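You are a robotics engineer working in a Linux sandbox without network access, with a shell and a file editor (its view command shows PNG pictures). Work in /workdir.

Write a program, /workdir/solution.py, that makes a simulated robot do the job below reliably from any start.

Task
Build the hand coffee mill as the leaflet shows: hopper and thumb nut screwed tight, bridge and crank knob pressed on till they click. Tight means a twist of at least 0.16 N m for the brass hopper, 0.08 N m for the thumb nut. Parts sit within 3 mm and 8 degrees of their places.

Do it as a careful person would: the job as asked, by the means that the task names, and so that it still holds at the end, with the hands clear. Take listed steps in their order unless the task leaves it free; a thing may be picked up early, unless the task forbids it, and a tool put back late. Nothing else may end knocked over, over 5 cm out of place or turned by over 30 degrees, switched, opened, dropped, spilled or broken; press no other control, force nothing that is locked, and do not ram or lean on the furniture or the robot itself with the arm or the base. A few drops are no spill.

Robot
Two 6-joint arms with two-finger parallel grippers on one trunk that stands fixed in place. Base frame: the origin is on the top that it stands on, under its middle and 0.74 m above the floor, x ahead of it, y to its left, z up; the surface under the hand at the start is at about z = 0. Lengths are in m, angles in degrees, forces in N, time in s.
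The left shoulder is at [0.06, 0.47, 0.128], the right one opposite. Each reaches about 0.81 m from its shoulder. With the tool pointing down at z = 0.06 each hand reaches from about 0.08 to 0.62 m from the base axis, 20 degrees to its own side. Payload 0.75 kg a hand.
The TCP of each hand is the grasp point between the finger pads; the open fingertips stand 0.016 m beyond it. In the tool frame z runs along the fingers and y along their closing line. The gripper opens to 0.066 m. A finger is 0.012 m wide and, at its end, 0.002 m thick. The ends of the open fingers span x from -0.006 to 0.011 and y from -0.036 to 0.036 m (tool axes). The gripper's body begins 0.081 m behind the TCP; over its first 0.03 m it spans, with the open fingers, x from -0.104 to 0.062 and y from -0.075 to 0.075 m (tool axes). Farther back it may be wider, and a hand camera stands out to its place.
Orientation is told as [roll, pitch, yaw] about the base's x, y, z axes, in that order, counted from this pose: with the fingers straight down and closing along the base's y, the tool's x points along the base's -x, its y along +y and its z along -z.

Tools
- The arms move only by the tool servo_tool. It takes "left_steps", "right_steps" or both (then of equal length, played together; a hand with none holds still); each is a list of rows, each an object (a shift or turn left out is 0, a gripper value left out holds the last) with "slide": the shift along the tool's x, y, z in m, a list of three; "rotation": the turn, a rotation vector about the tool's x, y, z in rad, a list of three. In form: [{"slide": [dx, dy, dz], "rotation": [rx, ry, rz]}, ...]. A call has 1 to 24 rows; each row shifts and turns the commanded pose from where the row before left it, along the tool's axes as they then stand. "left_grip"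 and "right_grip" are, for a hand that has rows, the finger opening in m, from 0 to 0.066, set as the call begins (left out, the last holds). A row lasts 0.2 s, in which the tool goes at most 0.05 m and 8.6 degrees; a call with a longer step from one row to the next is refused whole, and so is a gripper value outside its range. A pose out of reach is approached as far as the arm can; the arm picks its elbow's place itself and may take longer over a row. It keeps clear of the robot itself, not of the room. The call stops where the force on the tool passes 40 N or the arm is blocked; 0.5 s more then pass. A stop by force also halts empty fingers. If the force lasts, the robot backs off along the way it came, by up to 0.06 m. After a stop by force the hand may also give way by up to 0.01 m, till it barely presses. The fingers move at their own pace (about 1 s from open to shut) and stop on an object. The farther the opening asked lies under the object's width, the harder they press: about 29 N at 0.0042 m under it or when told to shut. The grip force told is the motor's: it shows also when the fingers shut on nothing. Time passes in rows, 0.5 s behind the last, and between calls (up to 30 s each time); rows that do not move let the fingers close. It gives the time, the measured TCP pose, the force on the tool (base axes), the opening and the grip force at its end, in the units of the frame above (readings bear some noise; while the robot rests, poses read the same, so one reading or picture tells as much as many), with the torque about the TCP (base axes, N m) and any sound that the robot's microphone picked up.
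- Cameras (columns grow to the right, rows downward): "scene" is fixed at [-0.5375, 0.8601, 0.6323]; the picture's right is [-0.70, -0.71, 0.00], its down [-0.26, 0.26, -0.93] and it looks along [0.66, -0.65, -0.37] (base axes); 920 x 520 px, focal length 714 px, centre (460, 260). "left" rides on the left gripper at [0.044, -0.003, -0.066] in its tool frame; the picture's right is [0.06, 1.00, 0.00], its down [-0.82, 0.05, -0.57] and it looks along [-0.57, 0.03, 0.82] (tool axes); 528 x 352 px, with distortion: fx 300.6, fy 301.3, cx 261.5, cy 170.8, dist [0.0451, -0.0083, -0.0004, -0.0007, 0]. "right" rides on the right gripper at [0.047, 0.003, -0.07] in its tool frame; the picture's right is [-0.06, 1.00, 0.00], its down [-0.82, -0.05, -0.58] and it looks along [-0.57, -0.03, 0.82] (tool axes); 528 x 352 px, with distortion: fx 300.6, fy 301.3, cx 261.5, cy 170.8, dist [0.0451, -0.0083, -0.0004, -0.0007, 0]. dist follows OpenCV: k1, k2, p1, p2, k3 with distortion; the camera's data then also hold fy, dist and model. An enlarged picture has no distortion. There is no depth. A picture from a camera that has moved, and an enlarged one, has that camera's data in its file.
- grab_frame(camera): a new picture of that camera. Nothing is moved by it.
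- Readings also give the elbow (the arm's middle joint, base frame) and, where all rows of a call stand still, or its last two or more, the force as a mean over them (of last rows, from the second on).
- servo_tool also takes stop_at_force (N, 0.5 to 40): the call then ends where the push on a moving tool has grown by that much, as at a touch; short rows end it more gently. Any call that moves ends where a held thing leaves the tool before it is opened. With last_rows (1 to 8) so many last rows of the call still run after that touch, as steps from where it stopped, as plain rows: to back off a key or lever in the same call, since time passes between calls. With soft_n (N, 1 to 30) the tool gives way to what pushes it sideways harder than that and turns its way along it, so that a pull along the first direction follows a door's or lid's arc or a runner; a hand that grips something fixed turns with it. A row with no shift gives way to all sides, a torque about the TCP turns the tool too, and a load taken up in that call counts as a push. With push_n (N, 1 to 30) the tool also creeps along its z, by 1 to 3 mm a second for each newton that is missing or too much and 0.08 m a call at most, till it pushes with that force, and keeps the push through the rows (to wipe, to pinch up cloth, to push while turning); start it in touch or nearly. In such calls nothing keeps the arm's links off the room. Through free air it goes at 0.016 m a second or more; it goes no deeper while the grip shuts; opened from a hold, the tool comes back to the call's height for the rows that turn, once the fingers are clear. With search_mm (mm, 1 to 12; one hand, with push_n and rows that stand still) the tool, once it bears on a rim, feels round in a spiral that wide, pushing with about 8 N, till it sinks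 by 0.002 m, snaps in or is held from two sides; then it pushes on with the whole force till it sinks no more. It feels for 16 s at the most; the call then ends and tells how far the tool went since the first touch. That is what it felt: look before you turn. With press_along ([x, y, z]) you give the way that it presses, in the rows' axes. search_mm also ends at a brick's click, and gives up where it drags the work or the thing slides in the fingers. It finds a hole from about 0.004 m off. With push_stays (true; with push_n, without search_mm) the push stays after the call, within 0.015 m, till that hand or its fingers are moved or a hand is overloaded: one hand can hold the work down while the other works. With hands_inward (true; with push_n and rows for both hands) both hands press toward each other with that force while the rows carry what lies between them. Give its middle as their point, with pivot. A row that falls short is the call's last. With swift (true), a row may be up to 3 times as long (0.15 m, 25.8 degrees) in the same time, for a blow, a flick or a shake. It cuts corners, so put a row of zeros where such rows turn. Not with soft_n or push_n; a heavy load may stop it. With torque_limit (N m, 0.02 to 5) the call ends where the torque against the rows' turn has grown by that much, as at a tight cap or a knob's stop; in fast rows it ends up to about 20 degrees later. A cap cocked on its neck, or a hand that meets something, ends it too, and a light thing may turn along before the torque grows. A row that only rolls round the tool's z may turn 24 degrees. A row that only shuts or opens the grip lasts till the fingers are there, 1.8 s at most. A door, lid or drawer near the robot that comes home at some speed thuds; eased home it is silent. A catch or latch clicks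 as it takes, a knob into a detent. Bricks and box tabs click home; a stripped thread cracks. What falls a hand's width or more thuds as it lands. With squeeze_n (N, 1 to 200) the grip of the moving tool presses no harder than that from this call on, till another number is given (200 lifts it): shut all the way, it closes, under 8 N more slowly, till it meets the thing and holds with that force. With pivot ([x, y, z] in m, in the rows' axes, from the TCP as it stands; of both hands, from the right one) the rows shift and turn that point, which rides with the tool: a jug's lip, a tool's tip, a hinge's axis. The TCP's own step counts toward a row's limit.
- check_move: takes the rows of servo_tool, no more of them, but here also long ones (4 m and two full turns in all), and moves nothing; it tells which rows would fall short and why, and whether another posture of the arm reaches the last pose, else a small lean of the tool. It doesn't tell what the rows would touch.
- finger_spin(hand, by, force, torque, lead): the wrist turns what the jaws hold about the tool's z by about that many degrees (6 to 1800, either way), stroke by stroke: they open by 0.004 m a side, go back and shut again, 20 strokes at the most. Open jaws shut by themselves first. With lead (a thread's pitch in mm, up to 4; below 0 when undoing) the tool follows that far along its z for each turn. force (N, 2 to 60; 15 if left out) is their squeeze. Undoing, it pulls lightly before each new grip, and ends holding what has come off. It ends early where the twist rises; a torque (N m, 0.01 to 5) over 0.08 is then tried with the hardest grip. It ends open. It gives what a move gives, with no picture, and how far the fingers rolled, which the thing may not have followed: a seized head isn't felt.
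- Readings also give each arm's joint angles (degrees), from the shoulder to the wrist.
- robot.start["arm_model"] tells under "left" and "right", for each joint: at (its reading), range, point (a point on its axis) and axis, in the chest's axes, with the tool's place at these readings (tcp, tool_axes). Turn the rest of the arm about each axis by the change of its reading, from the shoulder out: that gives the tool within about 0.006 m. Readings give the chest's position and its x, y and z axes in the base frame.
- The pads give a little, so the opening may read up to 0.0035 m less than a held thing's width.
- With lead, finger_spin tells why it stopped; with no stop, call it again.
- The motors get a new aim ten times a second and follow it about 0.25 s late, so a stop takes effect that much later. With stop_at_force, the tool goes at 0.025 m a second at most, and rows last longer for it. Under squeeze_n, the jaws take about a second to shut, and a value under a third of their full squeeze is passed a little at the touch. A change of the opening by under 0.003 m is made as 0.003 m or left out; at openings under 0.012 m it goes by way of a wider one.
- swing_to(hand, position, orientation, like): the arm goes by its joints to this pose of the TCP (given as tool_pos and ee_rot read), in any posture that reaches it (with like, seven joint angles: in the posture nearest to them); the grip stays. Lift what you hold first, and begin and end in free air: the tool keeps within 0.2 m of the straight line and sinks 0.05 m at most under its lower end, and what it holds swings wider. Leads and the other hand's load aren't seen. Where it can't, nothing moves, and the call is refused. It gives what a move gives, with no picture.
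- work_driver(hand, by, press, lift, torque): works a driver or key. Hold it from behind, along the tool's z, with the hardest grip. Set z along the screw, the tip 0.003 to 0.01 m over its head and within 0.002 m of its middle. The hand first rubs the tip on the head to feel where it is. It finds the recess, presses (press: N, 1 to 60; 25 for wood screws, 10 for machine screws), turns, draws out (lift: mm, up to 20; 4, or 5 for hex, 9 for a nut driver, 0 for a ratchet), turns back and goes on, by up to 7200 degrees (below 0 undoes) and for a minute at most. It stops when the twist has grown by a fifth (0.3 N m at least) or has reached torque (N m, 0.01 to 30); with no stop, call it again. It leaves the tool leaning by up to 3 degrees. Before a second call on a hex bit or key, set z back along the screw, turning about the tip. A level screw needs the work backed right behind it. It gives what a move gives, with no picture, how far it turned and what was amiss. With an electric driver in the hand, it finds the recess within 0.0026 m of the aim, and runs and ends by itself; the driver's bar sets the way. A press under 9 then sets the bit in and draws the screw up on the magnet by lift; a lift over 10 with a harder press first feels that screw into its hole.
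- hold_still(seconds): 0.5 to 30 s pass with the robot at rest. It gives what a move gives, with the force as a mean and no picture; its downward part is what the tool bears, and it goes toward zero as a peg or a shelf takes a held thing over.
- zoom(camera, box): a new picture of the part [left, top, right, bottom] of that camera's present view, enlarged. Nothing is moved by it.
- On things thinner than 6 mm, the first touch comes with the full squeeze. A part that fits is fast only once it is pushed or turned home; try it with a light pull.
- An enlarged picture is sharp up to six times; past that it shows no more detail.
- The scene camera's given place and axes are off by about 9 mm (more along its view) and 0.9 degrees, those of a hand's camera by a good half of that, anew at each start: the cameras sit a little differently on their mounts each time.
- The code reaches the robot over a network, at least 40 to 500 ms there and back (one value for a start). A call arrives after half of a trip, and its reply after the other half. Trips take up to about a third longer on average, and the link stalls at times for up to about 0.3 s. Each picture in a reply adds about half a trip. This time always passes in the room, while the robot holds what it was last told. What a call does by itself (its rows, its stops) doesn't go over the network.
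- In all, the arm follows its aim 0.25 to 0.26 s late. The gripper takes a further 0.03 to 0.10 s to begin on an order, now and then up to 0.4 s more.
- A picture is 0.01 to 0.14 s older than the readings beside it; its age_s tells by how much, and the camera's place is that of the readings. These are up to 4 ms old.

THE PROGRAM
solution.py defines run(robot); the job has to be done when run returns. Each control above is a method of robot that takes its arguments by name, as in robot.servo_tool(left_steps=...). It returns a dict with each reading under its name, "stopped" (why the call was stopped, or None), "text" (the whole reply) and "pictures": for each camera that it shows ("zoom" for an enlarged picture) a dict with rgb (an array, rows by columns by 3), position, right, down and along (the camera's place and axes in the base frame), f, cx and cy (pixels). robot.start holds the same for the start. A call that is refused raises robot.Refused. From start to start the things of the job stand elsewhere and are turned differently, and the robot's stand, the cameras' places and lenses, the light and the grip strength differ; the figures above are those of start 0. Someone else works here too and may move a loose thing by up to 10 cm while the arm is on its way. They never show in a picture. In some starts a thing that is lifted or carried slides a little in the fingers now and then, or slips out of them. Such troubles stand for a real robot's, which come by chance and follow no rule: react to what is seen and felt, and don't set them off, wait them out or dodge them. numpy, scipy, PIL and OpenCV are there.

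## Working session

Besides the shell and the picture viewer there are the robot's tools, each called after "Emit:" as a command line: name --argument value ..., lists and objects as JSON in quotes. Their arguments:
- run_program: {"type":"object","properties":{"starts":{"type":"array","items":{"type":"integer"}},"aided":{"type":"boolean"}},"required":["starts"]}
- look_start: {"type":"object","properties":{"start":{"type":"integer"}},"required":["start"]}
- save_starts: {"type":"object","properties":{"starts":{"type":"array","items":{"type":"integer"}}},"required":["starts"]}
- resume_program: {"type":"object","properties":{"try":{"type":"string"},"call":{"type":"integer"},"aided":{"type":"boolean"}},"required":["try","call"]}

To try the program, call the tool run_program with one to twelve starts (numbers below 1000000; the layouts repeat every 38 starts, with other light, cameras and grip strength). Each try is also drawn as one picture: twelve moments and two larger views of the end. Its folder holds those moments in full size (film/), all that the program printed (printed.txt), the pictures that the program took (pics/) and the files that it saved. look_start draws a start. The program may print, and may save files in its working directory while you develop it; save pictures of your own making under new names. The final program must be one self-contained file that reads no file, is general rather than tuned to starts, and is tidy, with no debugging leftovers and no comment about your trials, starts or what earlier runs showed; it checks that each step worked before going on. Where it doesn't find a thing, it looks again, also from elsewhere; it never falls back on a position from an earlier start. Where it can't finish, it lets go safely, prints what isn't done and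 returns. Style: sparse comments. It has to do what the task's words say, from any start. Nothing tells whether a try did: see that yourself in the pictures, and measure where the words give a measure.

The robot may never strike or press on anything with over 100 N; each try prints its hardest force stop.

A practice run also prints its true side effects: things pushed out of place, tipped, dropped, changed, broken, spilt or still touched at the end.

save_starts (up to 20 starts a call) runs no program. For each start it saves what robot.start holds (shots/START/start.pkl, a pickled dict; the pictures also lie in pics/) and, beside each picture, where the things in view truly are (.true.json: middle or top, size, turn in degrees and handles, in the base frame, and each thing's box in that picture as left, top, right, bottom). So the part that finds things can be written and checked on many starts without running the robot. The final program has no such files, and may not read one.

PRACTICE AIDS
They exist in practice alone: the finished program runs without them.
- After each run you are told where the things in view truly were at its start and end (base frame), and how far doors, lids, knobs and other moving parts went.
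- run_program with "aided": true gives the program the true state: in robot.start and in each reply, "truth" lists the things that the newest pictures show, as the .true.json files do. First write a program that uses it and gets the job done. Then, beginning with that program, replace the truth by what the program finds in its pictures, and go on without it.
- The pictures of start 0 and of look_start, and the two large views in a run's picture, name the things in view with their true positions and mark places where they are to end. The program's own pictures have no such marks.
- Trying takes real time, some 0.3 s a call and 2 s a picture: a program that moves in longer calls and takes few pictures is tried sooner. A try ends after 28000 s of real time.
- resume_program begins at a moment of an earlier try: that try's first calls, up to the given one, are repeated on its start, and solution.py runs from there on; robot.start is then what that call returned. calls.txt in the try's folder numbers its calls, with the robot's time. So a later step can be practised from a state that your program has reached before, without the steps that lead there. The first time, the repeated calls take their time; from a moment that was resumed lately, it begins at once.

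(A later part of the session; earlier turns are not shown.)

```bash
cd /workdir && cat src/p4*.py src/p5*.py src/p6_*.py
```

```text
# ---------------------------------------------------------------- one arm

FINGERS_DOWN = np.diag([-1.0, 1.0, -1.0])
OPEN = 0.066
TIP = 0.016
SAG = np.array([0, 2.5, 1.95, 6.4, 2.05, 0]) * DEG
PLAY = np.array([0.25, 0.12, 0.1, 0.12, 0.06, 0.32]) * DEG
LOADED_PLAY = np.array([0, 1.2, 1.1, 0, 0, 0]) * DEG
JITTER = np.array([0.07, 0.12, 0.22, 0.2, 0.25, 0.2]) * DEG
GAIN = np.array([43, 265, 227, 10.4, 37, 10.4])
ERROR_SIZES = np.r_[np.array([1.5, 1.2, 1.2, 4, 4, 4]) * DEG, [4 * MM] * 3, [0.45 * DEG] * 3, np.array([1.0, 1.5, 2.0, 2.0]) * DEG]


class Trouble(Exception):
    pass


class Overload(Trouble):
    pass


def hand_turn(facing, lean=0.0):
    """The tool's axes: the camera looks toward `facing`, and the fingers lean that way from straight down."""
    return rot(EZ * facing) @ rot(-EY * lean) @ FINGERS_DOWN


class Arm:
    """Kinematics and motion. Poses are true ones: the errors learnt from pictures are taken into account."""

    def __init__(self, robot, side):
        self.robot, self.side = robot, side
        self.sign = 1 if side == 'left' else -1
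        start, used = robot.start, [0, 1, 3, 4, 5, 6]
        model = start['arm_model'][side]
        chest = pose(start['chest position'], squared_up(np.transpose(start['chest axes'])))
        self.q0 = np.array(model['at'])[used] * DEG
        self.limits = np.array(model['range'])[used] * DEG
        self.pivots = apply(chest, np.array(model['point'])[used])
        self.axes = unit(np.array(model['axis'])[used]) @ chest[:3, :3].T
        self.home = chest @ pose(model['tcp'], squared_up(np.transpose(model['tool_axes'])))
        self.shoulder = self.pivots[1]
        picture = start['pictures'][side]
        self.told_mount = inv(self.home) @ View(picture).told
        self.lens = picture['f'], np.array([picture['cx'], picture['cy']]), np.array(picture['rgb'].shape[1::-1])
        self.errors = np.zeros(16)
        self.q, self.gap, self.twist, self.force = self.q0.copy(), start[side + '_finger_gap'], 0.0, 0.0
        self.lag = np.zeros(6)
        self.drift = np.zeros((6, 2))
        self.drift_doubt = np.tile(np.diag([0.25, 0.1]) ** 2 * DEG ** 2, (6, 1, 1))
        self.aim = self.chain(self.q - SAG * self.load(self.q))[0]
        self.held, self.dropped, self.width = None, None, 0.0
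        self.lost, self.clicked, self.parked, self.busy = False, False, False, False

    def chain(self, q):
        R, t = np.eye(3), np.zeros(3)
        axes, pivots = np.empty((6, 3)), np.empty((6, 3))
        for j in range(6):
            axes[j], pivots[j] = R @ self.axes[j], R @ self.pivots[j] + t
            R = R @ rot(self.axes[j] * (q[j] - self.q0[j]))
            t = pivots[j] - R @ self.pivots[j]
        T = pose(t, R) @ self.home
        return T, np.vstack([np.cross(axes, T[:3, 3] - pivots).T, axes.T]), pivots

    def load(self, q):
        T, J, _ = self.chain(q)
        return J.T @ np.r_[-EZ, 0.1 * T[1, 2], -0.1 * T[0, 2], 0]

    def bend(self, q):
        return self.errors[:6] + np.r_[0, self.errors[12:], 0] * self.load(q)

    def tool(self, q=None):
        q = self.q if q is None else q
        return self.chain(q + self.bend(q))[0]

    @property
    def mount(self):
        return self.told_mount @ pose(self.errors[6:9], self.errors[9:12])

    def invert(self, T, q):
        q = q.copy()
        for _ in range(25):
            now, J, _ = self.chain(q)
            miss = gap_to(now, T)
            if abs(miss).max() < 1e-6:
                return q
            step = np.linalg.solve(J.T @ J + 1e-7 * np.eye(6), J.T @ miss)
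            q += step / max(1, abs(step).max() / 0.5)
        return None

    def solve(self, T, near=None):
        """The motor angles for a true pose, or None."""
        if near is None:
            wrist = T[:3, 3] - 0.2 * T[:3, 2] - self.shoulder
            if norm(wrist) > 0.6:
                return None
            near = np.array([0, 0, 100, 0, 75, 0]) * DEG
            near[0] = wrap(self.q0[0] + self.axes[0, 2] * (heading(wrist) - heading(self.pivots[4] - self.shoulder)))
            seed = self.chain(near)[0]
            near[5] = rotvec(seed.T[:3, :3] @ rot(turn_between(T[:3, 2], seed[:3, 2])) @ T[:3, :3])[2] * (self.axes[5] @ self.home[:3, 2])
            q = self.solve(T, near)
            if q is not None and q[4] + self.errors[4] < 0:
                q = self.solve(T, np.r_[q[:3], q[3] + np.pi, -q[4] - 2 * self.errors[4], q[5] + np.pi])
            return None if q is None else wrap(q)
        q = self.invert(T, near + self.bend(near))
        return None if q is None else q - self.bend(q - self.errors[:6])

    def room(self, q):
        """The least angle left to a joint's end or to a stretched or flipped posture."""
        if q is None:
            return -1.0
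        return float(min((q - self.limits[:, 0]).min(), (self.limits[:, 1] - q).min(), q[2] - 27 * DEG, 156 * DEG - q[2], q[4] - 12 * DEG))

    def read(self, reply):
        side = self.side
        if side + '_tool_pos' in reply:
            turn = Rotation.from_euler('xyz', reply[side + '_ee_rot'], degrees=True).as_matrix() @ FINGERS_DOWN
            q = np.array(reply[side + '_joint angles'])[[0, 1, 3, 4, 5, 6]] * DEG
            fine = self.invert(pose(reply[side + '_tool_pos'], turn), q)
            self.q = fine if fine is not None and abs(fine - q).max() < DEG else q
            self.gap, self.twist = reply[side + '_finger_gap'], -np.array(reply[side + '_torque']) @ turn[:, 2]
            self.force = norm(reply[side + '_ft_force'])
            self.clicked |= 'snap' in reply['text'] or 'click' in reply['text']

    def aim_for(self, q, lag, force=None):
        """What to command for the motors to rest at q, pushing with a force."""
        push = 0 if force is None else self.chain(q)[1][:3].T @ force / GAIN
        load = self.load(q)
        return q - SAG * load - self.drift[:, 0] + (PLAY + LOADED_PLAY * abs(load) + self.drift[:, 1]) * lag + push

    def send(self, aims, grip=None, **options):
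        """Plays commanded joint angles, one a row. True if the torque limit ended it; any other stop is trouble."""
        rows = []
        for q in aims:
            T = self.chain(q)[0]
            first, gap = self.aim, gap_to(self.aim, T)
            parts = int(max(norm(gap[:3]) / 0.048, norm(gap[3:]) / (8.3 * DEG))) + 1
            for k in range(1, parts + 1):
                goal = nudged(first, gap * k / parts)
                step, self.aim = inv(self.aim) @ goal, goal
                rows.append({'slide': step[:3, 3].tolist(), 'rotation': rotvec(step).tolist()})
        if grip is not None:
            options[self.side + '_grip'] = float(np.clip(grip, 0, OPEN))
        rows = rows or [{'slide': [0.0, 0.0, 0.0]}]
        for first in range(0, len(rows), 24):
            reply = self.robot.servo_tool(**{self.side + '_steps': rows[first:first + 24]}, **options)
            options.pop(self.side + '_grip', None)
            self.read(reply)
            if reply['stopped'] or 'short' in reply['text']:
                tight = 'torque grew' in reply['text']
                self.aim, self.lag, self.lost = self.chain(self.q if tight else self.aim_for(self.q, 0))[0], np.zeros(6), True
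                if tight:
                    return True
                if self.held and 'left the tool' in reply['text']:
                    self.lose()
                error = Overload if 'force on the tool passed' in reply['text'] else Trouble
                raise error('the %s arm %s' % (self.side, (reply['stopped'] or 'fell short').split(';')[0]))
        return False

    def lose(self):
        self.dropped, self.held = Thing(self.held.kind, self.tool() @ self.held.T), None

    def play(self, path, grip=None, learn=True, force=None):
        """Follows motor angles, leading each joint by its friction, and then takes the lead off so that it rests."""
        aims, before, start = [], self.q, self.q
        for q in path:
            self.lag = np.clip(self.lag + (q - before) / (0.03 * DEG), -1, 1)
            aims.append(self.aim_for(q, self.lag, force))
            before = q
        lag, self.lag = self.lag, np.zeros(6)
        self.send(aims + aims[-1:] * 2 + [self.aim_for(before, self.lag, force)], grip)
        if learn and force is None:
            self.learn(start, before, lag)

    def learn(self, start, goal, lag):
        """Updates each joint's sag and friction from where it came to rest."""
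        miss = self.q - goal
        if self.lost or abs(miss).max() > 1.4 * DEG:
            self.aim, self.lost = self.chain(self.aim_for(self.q, 0))[0], False
            return
        stirred = np.maximum(abs(goal - start), abs(self.q - start)) > 0.1 * DEG
        for j in np.flatnonzero(stirred & (abs(lag) > 0.99)):
            doubt = self.drift_doubt[j] + np.diag([0.04 * DEG + min(0.01 * abs(goal - start).max(), 0.12 * DEG), 0.015 * DEG]) ** 2
            h = np.array([1, -lag[j]])
            gain = doubt @ h / (h @ doubt @ h + JITTER[j] ** 2)
            self.drift[j] += gain * miss[j]
            self.drift_doubt[j] = doubt - np.outer(gain, h @ doubt)

    @staticmethod
    def timing(rows):
        n = int(np.ceil(rows + min(2.0, 1.5 * rows)))
        speed = np.minimum(np.minimum(np.arange(n) + 0.5, n - 0.5 - np.arange(n)), 2.5)
        return np.cumsum(speed) / speed.sum()

    def straight(self, T, speed):
        q, first = self.q, self.tool()
        gap, path = gap_to(first, T), []
        for s in self.timing(max(norm(gap[:3]) / (0.2 * speed), norm(gap[3:]) / (6.5 * DEG), 0.01)):
            q = self.solve(nudged(first, gap * s), q)
            if self.room(q) < -8 * DEG or (q < self.limits[:, 0]).any() or (q > self.limits[:, 1]).any():
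                raise Trouble('a pose is out of reach of the %s arm' % self.side)
            path.append(q)
        return path

    def move(self, T, speed=0.1, grip=None, learn=True, force=None):
        self.play(self.straight(T, speed), grip, learn, force)

    def relax(self):
        self.play([self.q], learn=False)

    def roll(self, to, push=0.0, rate=8, **options):
        """Turns the last joint alone, while the hand pushes down."""
        start, rows = self.q, int(abs(to - self.q[5]) / DEG / rate) + 1
        down = self.solve(shifted(self.tool(), -2 * MM * EZ), start) - start
        lag = np.clip(down / (0.1 * DEG), -1, 1) * (push > 0) * (0, 1, 1, 0, 1, 0)
        lag[5] = np.sign(to - start[5])
        angles = np.r_[np.linspace(start[5], to, rows + 1)[1:], [to] * 4]
        return self.send([self.aim_for(np.r_[start[:5], angle], lag, -EZ * push) for angle in angles], **options)

    def settle(self, T, within=0.6 * MM, tries=4):
        """Corrects the rest position till the fingertips are that close to the pose."""
        for _ in range(tries):
            if self.miss(T) < within:
                break
            self.move(T, 0.05)

    def miss(self, T):
        gap = gap_to(self.tool(), T)
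        return max(norm(gap[:3] * (1, 1, 0.6)), 0.06 * norm(gap[3:]))

    def grip(self, opening):
        self.send([], opening)

    def look(self, target=None, size=None):
        """A picture that just holds a ball of that size at the target; else the whole view."""
        f, centre, full = self.lens
        box = np.r_[0, 0, full]
        if target is not None:
            p = apply(inv(self.tool() @ self.mount), target)
            half = np.clip(f * size / 2 / max(p[2], 0.02), full[1] / 12, full[1] / 2) * np.array([full[0] / full[1], 1])
            middle = np.clip(centre + f * p[:2] / max(p[2], 0.02), half, full - half)
            box = np.r_[middle - half, middle + half]
        return self.snap(box)

    def snap(self, box):
        view = View(self.robot.zoom(camera=self.side, box=[int(round(v)) for v in box])['pictures']['zoom'])
        q = self.invert(view.told @ inv(self.told_mount), self.q)
        if q is not None and abs(q - self.q).max() < 2 * DEG:
            self.q = q
        view.arm, view.q, view.tool, view.camera = self, self.q, self.tool(), self.camera()
        view.blockers = [(finger_shape(round(self.gap / MM, 1)), view.tool)]
        if self.held:
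            view.blockers.append((self.held.kind.shape, view.tool @ self.held.T))
        return view

    def camera(self, q=None):
        return self.tool(q) @ self.mount

    def pose_to_see(self, target, facing, lean, distance):
        turn = hand_turn(facing, lean)
        eye = np.asarray(target) - turn @ self.mount[:3, 2] * distance
        return pose(eye - turn @ self.mount[:3, 3], turn)


# ---------------------------------------------------------------- learning the arms' errors

def skew(v):
    return np.array([[0, -v[2], v[1]], [v[2], 0, -v[0]], [-v[1], v[0], 0]])


class Calibration:
    """Joint, bending and camera errors of both arms, fitted to sightings of the case and of the fingertips."""

    def __init__(self, arms):
        self.arms, self.sightings, self.tips, self.stands, self.misfit = arms, [], {}, [], 0.0

    @property
    def case(self):
        x, y, yaw = self.stands[-1]
        return pose((x, y, 0), EZ * yaw)

    def new_stand(self, T):
        self.stands.append(np.array([T[0, 3], T[1, 3], heading(T[:3, 0])]))

    def add(self, view, fit):
        """A sighting that cannot be squared with the others means that the case has been moved."""
        before, stands, errors = self.misfit, list(self.stands), [arm.errors for arm in self.arms]
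        self.sightings.append([view.arm, view.q, *self.in_camera(view, fit, 0.35 * MM, 0.15 * DEG), len(stands) - 1])
        self.solve()
        say('  misfit', round(self.misfit - before))  #D
        if self.misfit - before > 120:
            self.stands, self.sightings[-1][-1] = stands, len(stands)
            for arm, old in zip(self.arms, errors):
                arm.errors = old
            self.new_stand(fit.T)
            self.solve()

    def add_tips(self, view, fit):
        self.tips[view.arm] = self.in_camera(view, fit, 0.15 * MM, 0.15 * DEG)
        self.solve()

    @staticmethod
    def in_camera(view, fit, shift, turn):
        axes = np.kron(np.eye(2), view.camera[:3, :3])
        doubt = np.linalg.inv(axes.T @ fit.firmness @ axes + stiffness(0.02, 0.2)) + np.linalg.inv(stiffness(shift, turn))
        return inv(view.camera) @ fit.T, np.linalg.inv(doubt)

    def solve(self):
        for _ in range(4):
            n = 32 + 3 * len(self.stands)
            H, g = np.eye(n) * 1e-2, np.zeros(n)
            self.misfit = sum(norm(arm.errors / ERROR_SIZES) ** 2 for arm in self.arms)
            for k, arm in enumerate(self.arms):
                own = np.arange(16 * k, 16 * k + 16)
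                H[own, own] += ERROR_SIZES ** -2
                g[own] -= arm.errors / ERROR_SIZES ** 2
                if arm in self.tips:
                    seen, firmness = self.tips[arm]
                    J = np.block([[np.eye(3), -skew(seen[:3, 3])], [np.zeros((3, 3)), np.eye(3)]])
                    miss = gap_to(seen, inv(arm.mount))
                    H[np.ix_(own[6:12], own[6:12])] += J.T @ firmness @ J
                    g[own[6:12]] += J.T @ firmness @ miss
                    self.misfit += miss @ firmness @ miss
            for arm, q, seen, firmness, stand in self.sightings:
                tool, rates, _ = arm.chain(q + arm.bend(q))
                camera = tool @ arm.mount
                back, where = camera[:3, :3].T, camera @ seen
                rates[:3] += np.cross(rates[3:].T, where[:3, 3] - tool[:3, 3]).T
                J, k = np.zeros((6, n)), 16 * self.arms.index(arm)
                J[:, k:k + 6] = np.vstack([back @ rates[:3], back @ rates[3:]])
                J[:, k + 6:k + 12] = np.block([[np.eye(3), -skew(seen[:3, 3])], [np.zeros((3, 3)), np.eye(3)]])
                J[:, k + 12:k + 16] = J[:, k + 1:k + 5] * arm.load(q)[1:5]
                J[:3, 32 + 3 * stand:34 + 3 * stand], J[3:, 34 + 3 * stand] = -back[:, :2], -back[:, 2]
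                x, y, yaw = self.stands[stand]
                miss = gap_to(seen, inv(camera) @ pose((x, y, 0), EZ * yaw))
                miss[3:] -= back[:, 2] * np.round(miss[3:] @ back[:, 2] / (np.pi / 2)) * np.pi / 2
                H += J.T @ firmness @ J
                g += J.T @ firmness @ miss
                self.misfit += miss @ firmness @ miss
            step = np.linalg.solve(H, g)
            for k, arm in enumerate(self.arms):
                arm.errors = arm.errors + step[16 * k:16 * k + 16]
            self.stands = list(np.array(self.stands).reshape(-1, 3) + step[32:].reshape(-1, 3))



# ---------------------------------------------------------------- keeping clear

FINGER = np.array([(16, -1.5, 9.5, 0, 2.5), (-10, -10.5, 14, 0, 14), (-40, -21, 20, 5, 28), (-81, -21, 20, 5, 42)], float)
HAND_BODY = ([(x, y, -96, 15) for x in (-20, 0, 20) for y in range(-60, 61, 20)] + [(47, 0, -76, 16), (47, 0, -96, 16)]
             + [(x, y, -97, 16) for x in (-42, -66, -90) for y in (-20, 0, 20)]
             + [(0, y, -130, 40) for y in (-25, 25)] + [(-70, 0, -130, 40), (0, 0, -170, 42), (0, 0, -205, 42)])


@lru_cache(64)
def hand_balls(gap_mm):
    balls = list(HAND_BODY)
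    for z in (16, 11, 5, -2, -10, -20, -30, -42, -56, -70):
        x0, x1, y0, y1 = (np.interp(-z, -FINGER[:, 0], FINGER[:, k]) for k in range(1, 5))
        balls += [(x, s * (gap_mm / 2 + y), z, 0) for x in np.linspace(x0, x1, 4) for y in (y0, y1) for s in (-1, 1)]
    return np.array(balls) * MM


@lru_cache(64)
def finger_shape(gap_mm):
    shape = Shape()
    for side in (-1, 1):
        def at(x, y, z):
            return x, side * (gap_mm / 2 + y), z
        a, b, b2, c, d = at(-0.94, -0.15, 15.65), at(8.92, 0, 15.9), at(8.92, 1.55, 15.9), at(-10.24, 2.46, -10), at(13.9, 13.57, -10)
        shape.line(a, c, 16).line(a, b, 10).line(b, b2, 1).line(b2, d, 16)
        shape.hull([at(x, y, 16.2) for x in (-1.2, 9.2) for y in (-0.2, 2)]
                   + [at(x, y, z) for z, x0, x1, y0, y1 in FINGER[1:3] for x in (x0, x1) for y in (y0, y1)])
    return shape


class Thing:
    def __init__(self, kind, T):
        self.kind, self.T = kind, T

    @property
    def middle(self):
        return apply(self.T, self.kind.middle)

    @property
    def solids(self):
        return [(self.T, bulk) for bulk in self.kind.bulk]


def box(middle, half, corner=0.0):
    return np.eye(4), np.r_[middle, half, corner]


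class Space:
    """Rounded boxes, and how near balls come to them."""

    def __init__(self, solids):
        backs = np.array([inv(T @ pose(box[:3])) for T, box in solids])
        self.turns, self.shifts = backs[:, :3, :3].transpose(0, 2, 1), backs[:, None, :3, 3]
        boxes = np.array([box for _, box in solids])[:, None]
        self.core, self.corner = boxes[..., 3:6] - boxes[..., 6:] * (1, 1, 0), boxes[..., 6]

    def distances(self, points):
        x, y, z = np.moveaxis(abs(points @ self.turns + self.shifts) - self.core, 2, 0)
        side = np.hypot(np.maximum(x, 0), np.maximum(y, 0)) + np.minimum(np.maximum(x, y), 0) - self.corner
        return (np.hypot(np.maximum(side, 0), np.maximum(z, 0)) + np.minimum(np.maximum(side, z), 0)).min(0)

    def clearance(self, balls):
        return float((self.distances(balls[:, :3]) - balls[:, 3]).min())


def placed(T, balls):
    return np.c_[apply(T, balls[:, :3]), balls[:, 3]]


def arm_balls(arm, q, gap=None, held=None):
    """Balls round the fingers, the hand, the forearm and what is held."""
    tool, _, pivots = arm.chain(q + arm.bend(q))
    forearm = pivots[2] + np.linspace(0, 0.8, 5)[:, None] * (pivots[4] - pivots[2])
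    balls = [placed(tool, hand_balls(round((arm.gap if gap is None else gap) / MM))), np.c_[forearm, (0.055, 0.045, 0.04, 0.04, 0.04)]]
    if held is not None:
        corners = apply(tool @ held.T, held.kind.shape.corners)
        balls.append(np.c_[corners, np.zeros(len(corners))])
    return np.vstack(balls)


def tucked(arm, q, floor, outer, inner=0.3):
    """The posture with the hand raised to a height and the wrist drawn into easy reach."""
    T = arm.tool(q)
    wrist = T[:3, 3] - 0.2 * T[:3, 2] - arm.shoulder
    rise = max(floor - T[2, 3], 0)
    out = np.hypot(wrist[0], wrist[1])
    limit = np.sqrt(max(0.57 ** 2 - (wrist[2] + rise) ** 2, 0.04))
    return arm.solve(shifted(T, np.r_[wrist[:2] * (np.clip(out, inner, min(outer, limit)) / out - 1), rise]), q)


def sweep(arm, a, b):
    A, B = arm.tool(a), arm.tool(b)
    rows = max(norm(B[:3, 3] - A[:3, 3]) / 0.036, abs(b - a).max() / (7 * DEG), norm(gap_to(A, B)[3:]) / (7 * DEG), 0.01)
    return [a + s * (b - a) for s in arm.timing(rows)]


def route(arm, space, goal, gap=None, margin=0.02):
    """Motor angles, one set a row, that lead to the goal clear of everything; or None."""
    ends = [(arm.tool(q)[:3, 3], space.clearance(arm_balls(arm, q, gap, arm.held)) - 2 * MM) for q in (arm.q, goal)]

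    def clear(q):
        tip = arm.tool(q)[:3, 3]
        need = min(margin, *(room + 0.15 * norm(tip - end) for end, room in ends))
        return space.clearance(arm_balls(arm, q, gap, arm.held)) > need

    def detours():
        yield []
        for floor in (0.08, 0.12, 0.16, 0.2, 0.24, 0.29):
            for span in ((0.6, 0.3), (0.45, 0.3), (0.35, 0.3), (0.6, 0.1)):
                first, last = tucked(arm, arm.q, floor, *span), tucked(arm, goal, floor, *span)
                yield from ([first], [last], [first, last])
        chance = np.random.default_rng(0)
        for _ in range(150):
            yield [tucked(arm, q + chance.normal(0, 0.2, 6), chance.uniform(0.05, 0.3), 0.6) for q in (arm.q, goal)]

    for vias in detours():
        if all(arm.room(q) > 0 for q in vias):
            stops = [arm.q] + vias + [goal]
            path = [q for a, b in zip(stops, stops[1:]) for q in sweep(arm, a, b)]
            if all(clear(q) for q in path[2::4] + path):
                return path
    return None
```

```bash
cd /workdir && cat src/p6a*.py src/p7*.py
```

```text
# ---------------------------------------------------------------- finding things on the table

FLAT = stiffness((0.02, 0.02, 1.5 * MM), (0.5 * DEG, 0.5 * DEG, 10 * DEG))
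FREE = stiffness(0.01, 10 * DEG)
WIDE = (10, 8, 6, 4, 3, 2, 1.5, 1.2)
ROLLS = (0, 25, -25, 50, 90, -90, 180)


def unhidden(view, points, blockers=()):
    seen = view.inside(view.pixels(points)) & (view.local(points)[:, 2] > 0.01)
    for shape, where in [*view.blockers, *blockers]:
        back = inv(where)
        seen[seen] = ~shape.hides(apply(back, points[seen]), apply(back, view.eye))
    return seen


def tones(view, points):
    u, v = np.clip(view.pixels(points).round().astype(int), 0, view.size - 1).T
    return view.tone[v, u]


def brightness(view, points):
    return np.log(tones(view, points) - 20).mean(1)


def painted(view, points, paint):
    return np.log(tones(view, points)) @ paint[:3] > paint[3]


def like_turn(T, near):
    """Of the case's four like turns, the one nearest to another pose."""
    off = heading(T[:3, 0]) - heading(near[:3, 0])
    return T @ pose(turn=EZ * (wrap(off, np.pi / 2) - off))


def find_case(view, around, reach):
    found, steps = [], np.arange(-reach, reach + 0.01, 0.06)
    for x, y, yaw in product(steps, steps, np.arange(0, 90, 15) * DEG):
        T = pose(around * (1, 1, 0) + (x, y, 0), EZ * yaw)
        if view.inside(view.pixels(apply(T, CASE.middle))):
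            found += slide_search(view, PLAIN_CASE, T, 0.04 * view.f / norm(T[:3, 3] - view.eye), keep=1, same_height=True, finest=3.0)
    found.sort(key=lambda item: -item[0])
    fits = [refine([view], PLAIN_CASE, T, stiffness(0.03, 10 * DEG), (), (10, 8) + WIDE) for _, T in found[:6]]
    return max(fits, key=lambda fit: fit.score * min(fit.count, 150), default=Fit(np.eye(4), 0, 0, None))


def match_case(view, T):
    """The case near this pose, however it may have been turned."""
    fits = [match(view, PLAIN_CASE, T, FREE, 0.03, depths=(0.93, 1, 1.07))]
    fits += [refine([view], PLAIN_CASE, fits[0].T @ pose(turn=EZ * yaw * DEG), FREE, (), WIDE) for yaw in range(-40, 41, 8)]
    return max(fits, key=lambda fit: fit.score * min(fit.count, 150))


def opening_marks(view, T):
    """How much the front of a case that stands so looks like the drawer's opening; nothing if it is not in view."""
    eye = apply(inv(T), view.eye)
    way = unit(eye - (0, -0.052, 0.03))
    faces = [np.array(list(product(xs, [-52], range(20, 42, 3)))) * MM for xs in ((-45, -40, -35, 35, 40, 45), range(-22, 23, 4))]
    pillars, gap = (apply(T, p[unhidden(view, apply(T, p)) & ~PLAIN_CASE.hides(p, eye)]) for p in faces)
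    _, pixels, normals, _, _ = outline(view, JAMBS, T, [(PLAIN_CASE, T)])
    if way[1] > -0.4 or abs(way[0]) > 0.75 or min(len(pillars), len(gap), len(pixels)) < 9:
        return []
    miss, clear = nearest_edges(view, pixels, normals, 1.5)
    darker = np.median(brightness(view, pillars)) - np.median(brightness(view, gap))
    return [darker + 0.5 * np.mean(clear * np.exp(-0.5 * (miss / 1.3) ** 2))]


def find_front(sights, T):
    """By what angle the case's pose must be turned for its front to be the side with the opening."""
    def marks(turn):
        turned = T @ pose(turn=EZ * turn)
        seen = [mark for view, fit in sights for mark in opening_marks(view, like_turn(fit.T, turned))]
        say('  face', round(turn / DEG), np.array(seen))  #D
        return np.median(seen) if seen else 0.48 - 0.02 * turned[0, 1]
    return max(np.arange(4) * np.pi / 2, key=marks)


def find_patch(views, rim, inward, xs, ys):
    """Where a flat outline is greyer inside than the wood round it: the contrast and the pose."""
    grid = np.dstack(np.meshgrid(*[np.arange(-150, 150) * 5 * MM] * 2, [0], indexing='ij')).reshape(-1, 3)
    total, count = np.zeros(len(grid)), np.zeros(len(grid))
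    for view in views:
        seen = unhidden(view, grid)
        tone = tones(view, grid[seen])
        total[seen] += np.log(tone[:, 2] / tone[:, 0])
        count[seen] += 1
    grey = np.where(count > 0, total / np.maximum(count, 1), np.nan).reshape(300, 300)
    middles = np.array(list(product(np.arange(*xs, 4 * MM), np.arange(*ys, 4 * MM))))
    found = []
    for yaw in np.arange(-24, 25, 2) * DEG:
        turn = rot(EZ * yaw)[:2, :2].T
        a, b = (np.round((middles[:, None] + (rim + k * inward) @ turn) / (5 * MM)).astype(int) + 150 for k in (6 * MM, -6 * MM))
        contrast = np.nan_to_num(np.clip(grey[a[..., 0], a[..., 1]] - grey[b[..., 0], b[..., 1]], -0.25, 0.25)).mean(1)
        found.append((contrast.max(), pose((*middles[contrast.argmax()], 0), EZ * yaw)))
    return max(found, key=lambda item: item[0])


def find_board(views, kind, side):
    shape = kind.shape
    inward = np.cross(EZ, shape.tangents)[::2, :2]
    contrast, T = find_patch(views, shape.points[::2, :2], inward, (0.24, 0.48), sorted((0.17 * side, 0.4 * side)))
    return Thing(kind, refine(views, shape, T, FLAT, (), WIDE).T) if contrast > 0.08 else None


def find_leaflet(views, beyond):
    foot = np.c_[np.zeros(40), np.linspace(-0.2, 0.2, 40)]
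    contrast, T = find_patch(views, foot, EX[:2], (beyond, 0.62), (-0.28, -0.279))
    return Thing(LEAFLET, T @ LEAFLET_SLOPE) if contrast > 0.05 else None


def spots(view):
    """Places on the table round which edges run in more than one direction."""
    cos2, sin2 = (a[SLIDE + 2:-SLIDE - 2, SLIDE + 2:-SLIDE - 2] for a in view.grain(2))
    size = np.hypot(cos2, sin2)
    cos2, sin2, size = (cv2.GaussianBlur(a * size ** 6, (0, 0), 6) for a in (cos2, sin2, size))
    busy = size - np.hypot(cos2, sin2)
    rows, cols = np.nonzero((busy >= cv2.dilate(busy, np.ones((21, 21)))) & (busy > 0.025))
    return view.at_height(2 * np.c_[cols, rows] + 0.5, 0.012)


def stances(kind, rolls):
    """The ways a part may stand, lean or lie, with its middle over the origin."""
    for roll in rolls:
        if kind.round and roll < 0:
            continue
        step = 360 if kind.round and roll % 180 == 0 else 30 if kind.size < 0.095 else 8
        for yaw in range(0, 360, step):
            turn = rot(EZ * yaw * DEG) @ rot(EX * roll * DEG)
            yield pose((0, 0, 0.006 - ((kind.shape.corners - kind.middle) @ turn[2]).min()), turn) @ pose(-kind.middle)


def likeness(view, kind, T):
    """Whether the part's colour shows inside its outline, times the share of it that is in view."""
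    points = apply(T, kind.shape.points[::3])
    middle = points.mean(0)
    share = painted(view, np.vstack([middle + (points - middle) * k for k in (0.92, 0.72)]), kind.paint).mean()
    return unhidden(view, points).mean() * min(0.55 + 2.5 * share, 1)


def evidence(view, shape, T, blockers=()):
    """How well clear edges bear out the outline on all its sides, and above all its weighty edges."""
    _, pixels, normals, weights, _ = outline(view, shape, T, blockers)
    if len(pixels) < 12:
        return 0.0
    miss, clear = nearest_edges(view, pixels, normals, 1.5)
    hits = clear ** 3 * np.exp(-0.5 * (miss / 1.3) ** 2)
    x, y = (pixels - pixels.mean(0)).T
    sides = np.where(weights > 1, -1, ((np.arctan2(y, x) + np.pi) / (np.pi / 4)).astype(int))
    shares = [np.average(hits[sides == side], weights=weights[sides == side]) for side in set(sides)]
    return float(np.exp(np.average(np.log(np.add(shares, 0.03)), weights=[3 if side < 0 else 1 for side in set(sides)])))


def rating_of(view, kind, T, blockers):
    return evidence(view, kind.shape, T, blockers) * likeness(view, kind, T)


def hole_down(view, T):
    """The nut's pose with its hole at the foot, and whether an end of it is in view."""
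    way = unit(apply(inv(T), view.eye) - NUT.middle)[2]
    ring = np.array([level(a) for a in np.arange(24) * np.pi / 12])
    inner, outer = (brightness(view, apply(T, np.vstack([ring * r * MM for r in radii]) + EZ * NUT.height * (way > 0)))
                    for radii in ((1, 2, 3), (6.5, 8, 9.5)))
    darker = np.percentile(outer, 30) - np.percentile(inner, 15)
    say('  nut end', round(way, 2), round(darker, 2))  #D
    if abs(way) > 0.35 and (darker > 0.3) == (way > 0):
        T = T @ pose(EZ * NUT.height, EX * np.pi)
    return T, abs(way) > 0.35


def knob_in_front(view, T):
    """The drawer's pose with its knob at the end that shows brass, and whether one does."""
    knob = np.array(list(product((-4, 0, 4), (-61, -59, -57), (17, 20, 23)))) * MM
    ends = [T, T @ pose(turn=EZ * np.pi)]
    shares = [np.mean(painted(view, apply(end, knob), BRASS) & unhidden(view, apply(end, knob))) for end in ends]
    say('  knob ends', np.array(shares))  #D
    return ends[int(shares[1] > shares[0])], abs(shares[1] - shares[0]) > 0.3


def right_way_round(views, kind, T):
    """Settles which end is which, where the outline does not tell; also whether that could be done."""
    test = {NUT: hole_down, DRAWER: knob_in_front}.get(kind)
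    for view in views if test else ():
        T, sure = test(view, T)
        if sure:
            return T, True
    return T, not test


def tidied(kind, T):
    """The same pose, with a tilt too small to measure left out and a round part's y axis level."""
    if kind in (BEARING, SPACER) and T[2, 2] < 0:
        T = T @ pose(EZ * kind.height, EX * np.pi)
    tilt, middle = tilt_of(T), apply(T, kind.middle)
    if tilt * kind.size < 3 * MM:
        turn = rot(EZ * heading(T[:3, 0]))
    else:
        turn = rot(EZ * heading(T[:3, 2])) @ rot(EY * tilt) if kind.round else T[:3, :3]
    return pose(middle, turn) @ pose(-kind.middle)


def best_fits(kind, searches, rolls, blockers, keep=8):
    """The likeliest poses of a part round the given (view, place, reach), each with its rating."""
    found = []
    for view, place, reach in searches:
        pixels = reach * view.f / norm(place - view.eye)
        found += [(score, view, there) for T in stances(kind, rolls)
                  for score, there in slide_search(view, kind.shape, shifted(T, place), pixels, keep=1, same_height=True)]
    found = sorted(found, key=lambda item: -item[0])[:40 * keep]
    found.sort(key=lambda item: -item[0] * likeness(item[1], kind, item[2]))
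    rated, tried = [], []
    for _, view, T in found:
        middle = apply(T, kind.middle)
        if len(tried) < keep * min(len(searches), 3) and sum(norm(middle - other) < 0.03 for other in tried) < keep:
            tried.append(middle)
            T = refine([view], kind.shape, T, FREE, blockers, WIDE).T
            rated.append((rating_of(view, kind, T, blockers), T))
    return sorted(rated, key=lambda item: -item[0])


def guesses(view, kind, place, reach, blockers):
    """A few unlike poses that a close picture allows: the best one is also tried in every other stance."""
    rated, unlike, starts = best_fits(kind, [(view, place, reach)], ROLLS, blockers), [], []
    rating, best = rated[0] if rated else (0, None)
    if kind is CRANK and rating > 0.3:
        bar = pose((0.0375, 0, 0.0035))
        starts = [best @ bar @ pose(turn=EZ * end) @ pose(turn=EX * roll) @ inv(bar)
                  for end, roll in product((0, np.pi), np.arange(0, 360, 15) * DEG)]
    elif kind.round and 0.2 < rating < 0.75:
        pixel = view.pixels(apply(best, kind.middle))
        starts = [shifted(T, view.at_height(pixel, apply(T, kind.middle)[2] + z) * (1, 1, 0) + EZ * z)
                  for T in stances(kind, ROLLS) for z in place[2] + np.array([-0.005, 0.003])]
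    for start in starts:
        T = refine([view], kind.shape, start, FREE, blockers, WIDE[0 if kind.round else 2:]).T
        rated.append((rating_of(view, kind, T, blockers), T))
    for rating, T in sorted(rated, key=lambda item: -item[0]):
        if all(norm(T[:3, 2] - other[:3, 2]) > 0.15 or norm(gap_to(T, other)[:3]) > 5 * MM for _, other in unlike):
            unlike.append((rating, T))
    return unlike[:10 if kind is CRANK else 4]


def agreed(views, kind, T, eye, blockers):
    """The mean rating and the pose, near one that was seen from the eye, that suits several pictures."""
    ray = unit(apply(T, kind.middle) - eye)
    fits = [refine(views, kind.shape, shifted(T, ray * depth * MM), FREE, blockers, WIDE) for depth in (-7, 0, 7)]
    T = max(fits, key=lambda fit: fit.score).T
    own = [refine([view], kind.shape, T, stiffness(0.3 * MM, 0.3 * DEG), blockers, WIDE[4:]).T for view in views]
    return float(np.mean([rating_of(view, kind, there, blockers) for view, there in zip(views, own)])), T


def find_part(views, kind, rolls, space):
    """Searches the busy spots that no other thing explains."""
    reach, searches = min(0.45 * kind.size, 0.045) + 0.008, []
    for view in views:
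        places, done = spots(view), []
        for place in places[unhidden(view, places)]:
            sight = place + np.arange(0, 0.4, 0.015)[:, None] * (view.eye - place)
            if space.distances(sight).min() > 4 * MM and all(norm(place - other) > 0.5 * reach for other in done):
                done.append(place)
                searches.append((view, place * (1, 1, 0), reach))
    return best_fits(kind, searches, rolls, ())


# ---------------------------------------------------------------- the bench and what is on it

TILES = [(0.07, 0.3), (0.07, 0.18), (0.2, 0.15), (0.2, 0.27), (0.2, 0.39), (0.33, 0.39), (0.33, 0.27), (0.33, 0.15),
         (0.46, 0.15), (0.46, 0.27), (0.46, 0.39)]
OUTER_TILES = [(0.1, 0.08), (0.2, 0.08), (0.33, 0.03), (0.46, 0.03), (0.58, 0.03), (0.58, 0.15), (0.58, 0.27), (0.58, 0.39),
               (0.46, 0.51), (0.33, 0.51), (-0.06, 0.15), (-0.06, 0.27)]
LEFT_PARTS = (DRAWER, HOPPER, RING, BEARING, BEARING, CONE, SPINDLE)
RIGHT_PARTS = (LID, BRIDGE, CRANK, NUT, KNOB, SPACER)


class Bench:
    """Knows where things are, and moves the arms among them. Built parts are posed relative to the case."""

    def __init__(self, robot):
        self.arms = self.left, self.right = [Arm(robot, side) for side in ('left', 'right')]
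        self.calibration = Calibration(self.arms)
        self.case, self.holder, self.built, self.loose, self.fixed, self.boards = None, None, [], [], [], []
        self.room = [box((0, -1.095, 0), (2, 0.5, 2)), box((0, 0, 0), (0.06, 0.06, 1), 0.06)]
        for arm in self.arms:
            foot = arm.shoulder * (1, 1, 0)
            self.room += [box(foot, (0.105, 0.105, 0.022), 0.04), box(foot, (0.07, 0.07, 0.16), 0.07)]
        self.unseen = {self.left: [box((0.3, 0.35, 0), (0.7, 0.35, 0.145))],
                       self.right: [box((0.3, -0.35, 0), (0.7, 0.35, 0.145)), box((0.82, 0, 0), (0.3, 0.7, 0.28))]}

    def other(self, arm):
        return self.right if arm is self.left else self.left

    def mill(self):
        return [self.case] + [Thing(part.kind, self.case.T @ part.T) for part in self.built] if self.case else []

    def things(self, without=()):
        return [thing for thing in self.loose + self.fixed + ([] if self.case in without else self.mill()) if thing not in without]

    def shapes(self, without=()):
        return [(thing.kind.shape, thing.T) for thing in self.things(without) if thing.kind is not LEAFLET]

    def clutter(self, without=()):
        """All that stands on the table or the boards."""
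        return self.room + [solid for thing in self.things(without) for solid in thing.solids] + [
            solid for board in self.boards for solid in board.solids[1:]]

    def space(self, arm, without=()):
        other = self.other(arm)
        balls = [ball for ball in arm_balls(other, other.q) if ball[3] > 0.03] + [np.r_[apply(other.tool(), -0.04 * EZ), 0.05]]
        return Space(self.clutter(without) + [board.solids[0] for board in self.boards] + sum(self.unseen.values(), [])
                     + [box((0, 0, -0.5), (2, 2, 0.5))] + [box(ball[:3], [ball[3]] * 3, ball[3]) for ball in balls])

    def off_boards(self, points):
        """How far points on the table lie outside the boards; below 0 inside."""
        sides = [(abs(apply(inv(board.T), points)[..., :2]) - (0.14, 0.13)).max(-1) for board in self.boards]
        return np.min(sides + [np.ones(np.shape(points)[:-1])], 0)

    def go(self, arm, goal, grip=None):
        for margin in () if goal is None else (0.02, 0.012, 0.006):
            path = route(arm, self.space(arm), goal, grip, margin)
            if path:
                arm.parked = False
                return arm.play(path, grip)
        raise Trouble('the %s arm has no free way' % arm.side)

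    def park(self, arm):
        if not arm.parked:
            self.go(arm, arm.solve(pose((0.33, 0.39 * arm.sign, 0.26), hand_turn(-0.3 * arm.sign))), None if arm.held else OPEN)
            arm.parked = True

    def make_way(self, arm):
        if not self.other(arm).busy:
            self.park(self.other(arm))

    def visit(self, arm, target, distance, turn=0, lean=0):
        """Brings the camera to a free place from which it sees the target, as near as may be to the one asked for."""
        self.make_way(arm)
        space, facing = self.space(arm), heading(target - arm.shoulder) + turn * DEG * arm.sign
        options = product((0, 20, -20, 45, -45, 90, -90), (0, 10, -10, 20, -20, 32), (0, 0.03, 0.06, 0.1))
        for aside, more, farther in sorted(options, key=lambda o: abs(o[0]) / 2 + abs(o[1]) + 400 * o[2]):
            q = arm.solve(arm.pose_to_see(target, facing + aside * DEG, (lean + more) * DEG, distance + farther))
            if arm.room(q) > 3 * DEG:
                balls = arm_balls(arm, q, None if arm.held else OPEN, arm.held)
                if space.clearance(balls) > 0.018 and (balls[:, 2] - balls[:, 3]).min() > 0.082:
                    return self.go(arm, q, None if arm.held else OPEN)
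        raise Trouble('the %s arm has no place to look from' % arm.side)

    def learn_fingers(self, arm):
        for gap in (0.02, OPEN):
            arm.grip(gap)
            view = arm.snap([110, 20, 418, 225])
            fingers, view.blockers = view.blockers[0][0].bare(), []
            fit = match(view, fingers, view.tool, stiffness(6 * MM, 0.5 * DEG), 0.016, depths=(0.86, 0.93, 1, 1.07, 1.15))
            say('fingers', arm.side, fit.score, gap_to(view.tool, fit.T) / U)  #D
            self.calibration.add_tips(view, fit)

    def seek_case(self, arm):
        around = self.case.middle if self.case else np.array([0.36, 0, 0.045])
        for turn, distance in ((0, 0.34), (45, 0.34), (-45, 0.4)):
            self.visit(arm, around, distance, turn)
            view = arm.look()
            fit = find_case(view, around, 0.15)
            note('case', view, fit)  #D
            if fit.score > 0.42 and tilt_of(fit.T) < 15 * DEG:
                self.calibration.new_stand(like_turn(fit.T, self.case.T) if self.case else fit.T)
                self.calibration.add(view, fit)
                self.case = Thing(CASE, self.calibration.case)
                return view, fit
        raise Trouble('the case is not to be seen')

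    def sight_case(self, arm, turn=0, lean=0, distance=0.25):
        self.visit(arm, self.case.middle, distance, turn, lean)
        view = arm.look(self.case.middle, 0.2)
        fit = match_case(view, self.case.T)
        note('case', view, fit, self.case.T)  #D
        if fit.score < 0.52:
            return self.seek_case(arm)
        self.calibration.add(view, fit)
        self.case.T = self.calibration.case
        return view, fit

    def face_front(self, sights):
        self.case.T = self.case.T @ pose(turn=EZ * find_front(sights, self.case.T))
        self.calibration.stands[-1][2] = heading(self.case.T[:3, 0])

    def calibrate(self):
        sights = []
        for arm in self.arms:
            self.learn_fingers(arm)
        for arm in self.arms:
            sights.append(self.seek_case(arm))
            for turn, lean, distance in ((0, 15, 0.28), (55, 10, 0.27), (-50, 5, 0.27), (90, 20, 0.28), (0, -15, 0.25)):
                sights.append(self.sight_case(arm, turn, lean, distance))
        self.face_front(sights + [self.sight_case(self.left)])

    def tile(self, arm, x, y):
        target = np.array([x, y * arm.sign, 0.02])
        self.visit(arm, target, 0.31, 0, np.interp(norm((target - arm.shoulder)[:2]), (0.15, 0.5), (-38, -10)))
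        return arm.snap((112, 71, 412, 271))

    def survey(self):
        """Maps both halves of the table. A part that is missed here is searched for when it is needed."""
        for arm, kind, parts in ((self.left, BURR_BOARD, LEFT_PARTS), (self.right, CRANK_BOARD, RIGHT_PARTS)):
            if arm not in self.unseen:
                continue
            views = [self.tile(arm, *place) for place in TILES]
            board = find_board(views, kind, arm.sign)
            if board is None:
                raise Trouble('the %s is not to be seen' % kind.name)
            beside = Thing(HOLDER, board.T @ HOLDER_PLACE) if arm is self.left else find_leaflet(views, board.T[0, 3] + 0.12)
            if beside is None:
                raise Trouble('the leaflet is not to be seen')
            say('board', board.T[:3, 3] / MM, heading(board.T[:3, 0]) / DEG, beside.T[:3, 3] / MM)  #D
            self.boards.append(board)
            self.fixed.append(beside)
            del self.unseen[arm]
            wanted = [part for part in parts if part is not SPINDLE]
            if arm is self.left:
                self.holder = beside
                self.loose.append(Thing(SPINDLE, beside.T))
            for part in parts:
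                if part in wanted:
                    self.pick_out(arm, part, wanted, views)

    def pick_out(self, arm, kind, wanted, views):
        """Looks closely at the likeliest places of a part, and notes whichever wanted part is there."""
        tried = []
        for rolls, least in ((ROLLS[:1], 0.62), (ROLLS, 0.3)):
            for rating, T in find_part(views, kind, rolls, Space(self.clutter())):
                middle = apply(T, kind.middle)
                fresh = all(norm(middle - other) > 0.025 for other in tried) and Space(self.clutter()).distances(middle[None])[0] > 2 * MM
                if rating > least and fresh and len(tried) < 5:
                    say('try', kind.name, rating, middle / MM)  #D
                    tried.append(middle)
                    thing = self.examine(arm, list(dict.fromkeys([kind] + wanted)), middle)
                    if thing:
                        self.loose.insert(0, thing)
                        wanted.remove(thing.kind)
                        if thing.kind is kind:
                            return thing
        return None

    def examine(self, arm, kinds, middle, known=None):
        """Looks at a place, from more sides unless a part plainly stands there, and gives the part, if any."""
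        size, blockers, clutter = kinds[0].size, self.shapes([known]), Space(self.clutter([known]))
        reach, views, guessed = max(0.015, 0.25 * size), [], []
        place = np.r_[middle[:2], max(middle[2] - kinds[0].height / 2 - 0.012, 0) if known else 0]

        def weighed(rating, kind, T, eye):
            if len(views) > 1:
                rating, T = agreed(views, kind, T, eye, blockers)
            corners = apply(T, kind.shape.corners)
            sunk = max(0.009 * (self.off_boards(corners) < -3 * MM) - corners[:, 2])
            free = place[2] > 0 or clutter.distances(apply(T, kind.middle)[None])[0] > -3 * MM
            return rating * free * np.interp(sunk, (0.005, 0.012), (1, 0.4)), kind, T

        for turn, lean, least in ((0, -5, 0.15), (55, 5, 0.3), (-55, 5, 0.38), (110, 0, 0.45)):
            self.visit(arm, middle, 0.16 + 0.5 * size, turn, lean)
            views.append(arm.look(middle, size + 2 * reach))
            guessed += [(rating, kind, T, views[-1].eye) for kind in kinds for rating, T in guesses(views[-1], kind, place, reach, blockers)]
            guessed = sorted(guessed, key=lambda guess: -guess[0])[:20]
            ranked = [weighed(*guess) for guess in guessed if guess[0] > 0.6 * guessed[0][0]]
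            rating, kind, T = max(ranked, key=lambda item: item[0], default=(0, None, None))
            if rating < least:
                say('examined', kinds[0].name, rating)  #D
                return None
            note(kind.name, views[-1], Fit(T, rating, 0, None))  #D
            rival = max([other for other, _, there in ranked if abs(there[:3, 2] @ T[:3, 2]) < 0.94], default=0)
            T, sure = right_way_round(views, kind, T)
            plain = kind is not CRANK and tilt_of(tidied(kind, T)) < 3 * DEG
            if sure and rating > max(0.62, rival + 0.06) and (plain or len(views) > 1):
                break
        say('examined', kinds[0].name, rating, rival, len(views), kind.name, apply(T, kind.middle) / MM, tilt_of(T) / DEG)  #D
        return self.rested(Thing(kind, tidied(kind, T)))

    def rested(self, thing):
        """Sets a part's height so that it stands on the table or a board, where it nearly does."""
        corners = apply(thing.T, thing.kind.shape.corners)
        low = corners[corners[:, 2] < corners[:, 2].min() + 1.5 * MM].mean(0)
        outside, z = self.off_boards(low), corners[:, 2].min()
        ground = 0.009 * (outside < 0 if abs(outside) > 0.008 else z > 0.004)
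        if abs(ground - z) < 0.008:
            thing.T = shifted(thing.T, EZ * (ground - z))
        return thing

    def arm_for(self, kind):
        return self.left if kind in LEFT_PARTS else self.right

    def locate(self, kind, known=None):
        """A fresh look at a loose part: where it was last, else all over the table, beginning near there."""
        arm = self.arm_for(kind)
        known = known or next((thing for thing in self.loose if thing.kind is kind), None)
        last = known.middle if known else np.array([0.3, 0.25 * arm.sign, 0])
        if known:
            thing = self.examine(arm if last[1] * arm.sign > -0.08 else self.other(arm), [kind], last, known)
            self.loose.remove(known)
            if thing:
                self.loose.insert(0, thing)
                return thing
        places = [(arm, x, y) for arm in self.arms for x, y in TILES + OUTER_TILES if arm is self.left or x < 0.5 or y < 0.1]
        for arm, x, y in sorted(places, key=lambda p: norm(last[:2] - (p[1], p[2] * p[0].sign))):
            thing = self.pick_out(arm, kind, [kind], [self.tile(arm, x, y)])
            if thing:
                return thing
        raise Trouble('the %s is not to be found' % kind.name)
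```

```bash
cd /workdir && cat dev/ck.py dev/o.sh dev/build.py; ls dev; W=400 dev/o.sh runs/044_start54 13 13 | head -40
```

```text
from sv import *
import pickle
U=np.r_[[MM]*3,[DEG]*3]
G=globals()
KINDS_BY={k.name:k for k in list(G.values()) if isinstance(k,Kind)}
def ck(run,step):
    class Up(pickle.Unpickler):
        def persistent_load(s,p): return KINDS_BY[p[1]] if p[0]=='kind' else None if p[0]=='robot' else G[p[1]]
    return Up(open(f'/workdir/runs/{run}/ck_{step}.pkl','rb')).load()[0]
def lastq(run,n,side):
    return [kw['q'] for k,name,kw,d in x0.load(f'/workdir/runs/{run}/log.pkl') if name=='note' and k<=n and kw.get('side')==side][-1]
#!/bin/bash
# o.sh RUNFOLDER FROMSTEP TOSTEP [grep -v pattern]
awk -v a=$2 -v b=$3 '/^=====/{s=$2} s>=a&&s<=b' /workdir/runs/$1/out.txt | grep -v "${4:-^$}" | awk '{ if ($0 ~ /^ / || $0 ~ /^(at grip|gap|over|gate|down|push|pressed|drawer|slide)/) printf " |%s", $0; else printf "\n%s", $0 } END {print ""}' | sed 's/  */ /g; s/-0\.0\([] ]\)/0\1/g' | cut -c1-${W:-900}
"""build.py final | build.py [LAST step] [run folder, first step]"""
import glob,sys
src=''.join(open(f).read() for f in sorted(glob.glob('/workdir/src/p*.py')))
a=sys.argv[1:]
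if a==['final']: src=''.join(l for l in src.splitlines(True) if not l.rstrip().endswith('#D'))
else:
    x=open('/workdir/dev/x0.py').read(); src+='\n\n'+x[x.index('def truth('):x.index('def load(')]+'LAST=%s; RESUME=%r\n'%(a[0] if a else 99,(a[1],int(a[2])) if len(a)>2 else None)+open('/workdir/dev/h.py').read()
    if len(a)>2: print([l for l in open(f'/workdir/runs/{a[1]}/out.txt') if l.startswith(f'===== {a[2]} ')])
open('/workdir/solution.py','w').write(src.rstrip()+'\n')
compile(src,'solution.py','exec')
__pycache__
a1.py
a10.py
a11.py
a12.py
a13.py
a14.py
a15.py
a16.py
a17.py
a18.py
a19.py
a2.py
a20.py
a21.py
a22.py
a23.py
a24.py
a25.py
a26.py
a27.py
a28.py
a29.py
a3.py
a30.py
a31.py
a32.py
a33.py
a34.py
a35.py
a36.py
a37.py
a38.py
a39.py
a4.py
a40.py
a41.py
a42.py
a43.py
a44.py
a45.py
a5.py
a6.py
a7.py
a8.py
a9.py
build.py
cal7.pkl
calls.py
case.pkl
ck.py
e.py
ed.py
f.py
h.py
hexshape.py
lay.py
mkcr.py
mont.py
multi.py
notes.py
o.sh
pr.sh
s1.py
s2.py
shapes0.py
slips.py
sv.py
t1.py
t10.py
t11.py
t12.py
t13.py
t14.py
t2.py
t3.py
t4.py
t5.py
t6.py
t7.py
t8.py
t9.py
vz.py
x0.py
awk: fatal: cannot open file `/workdir/runs/runs/044_start54/out.txt' for reading: No such file or directory
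```

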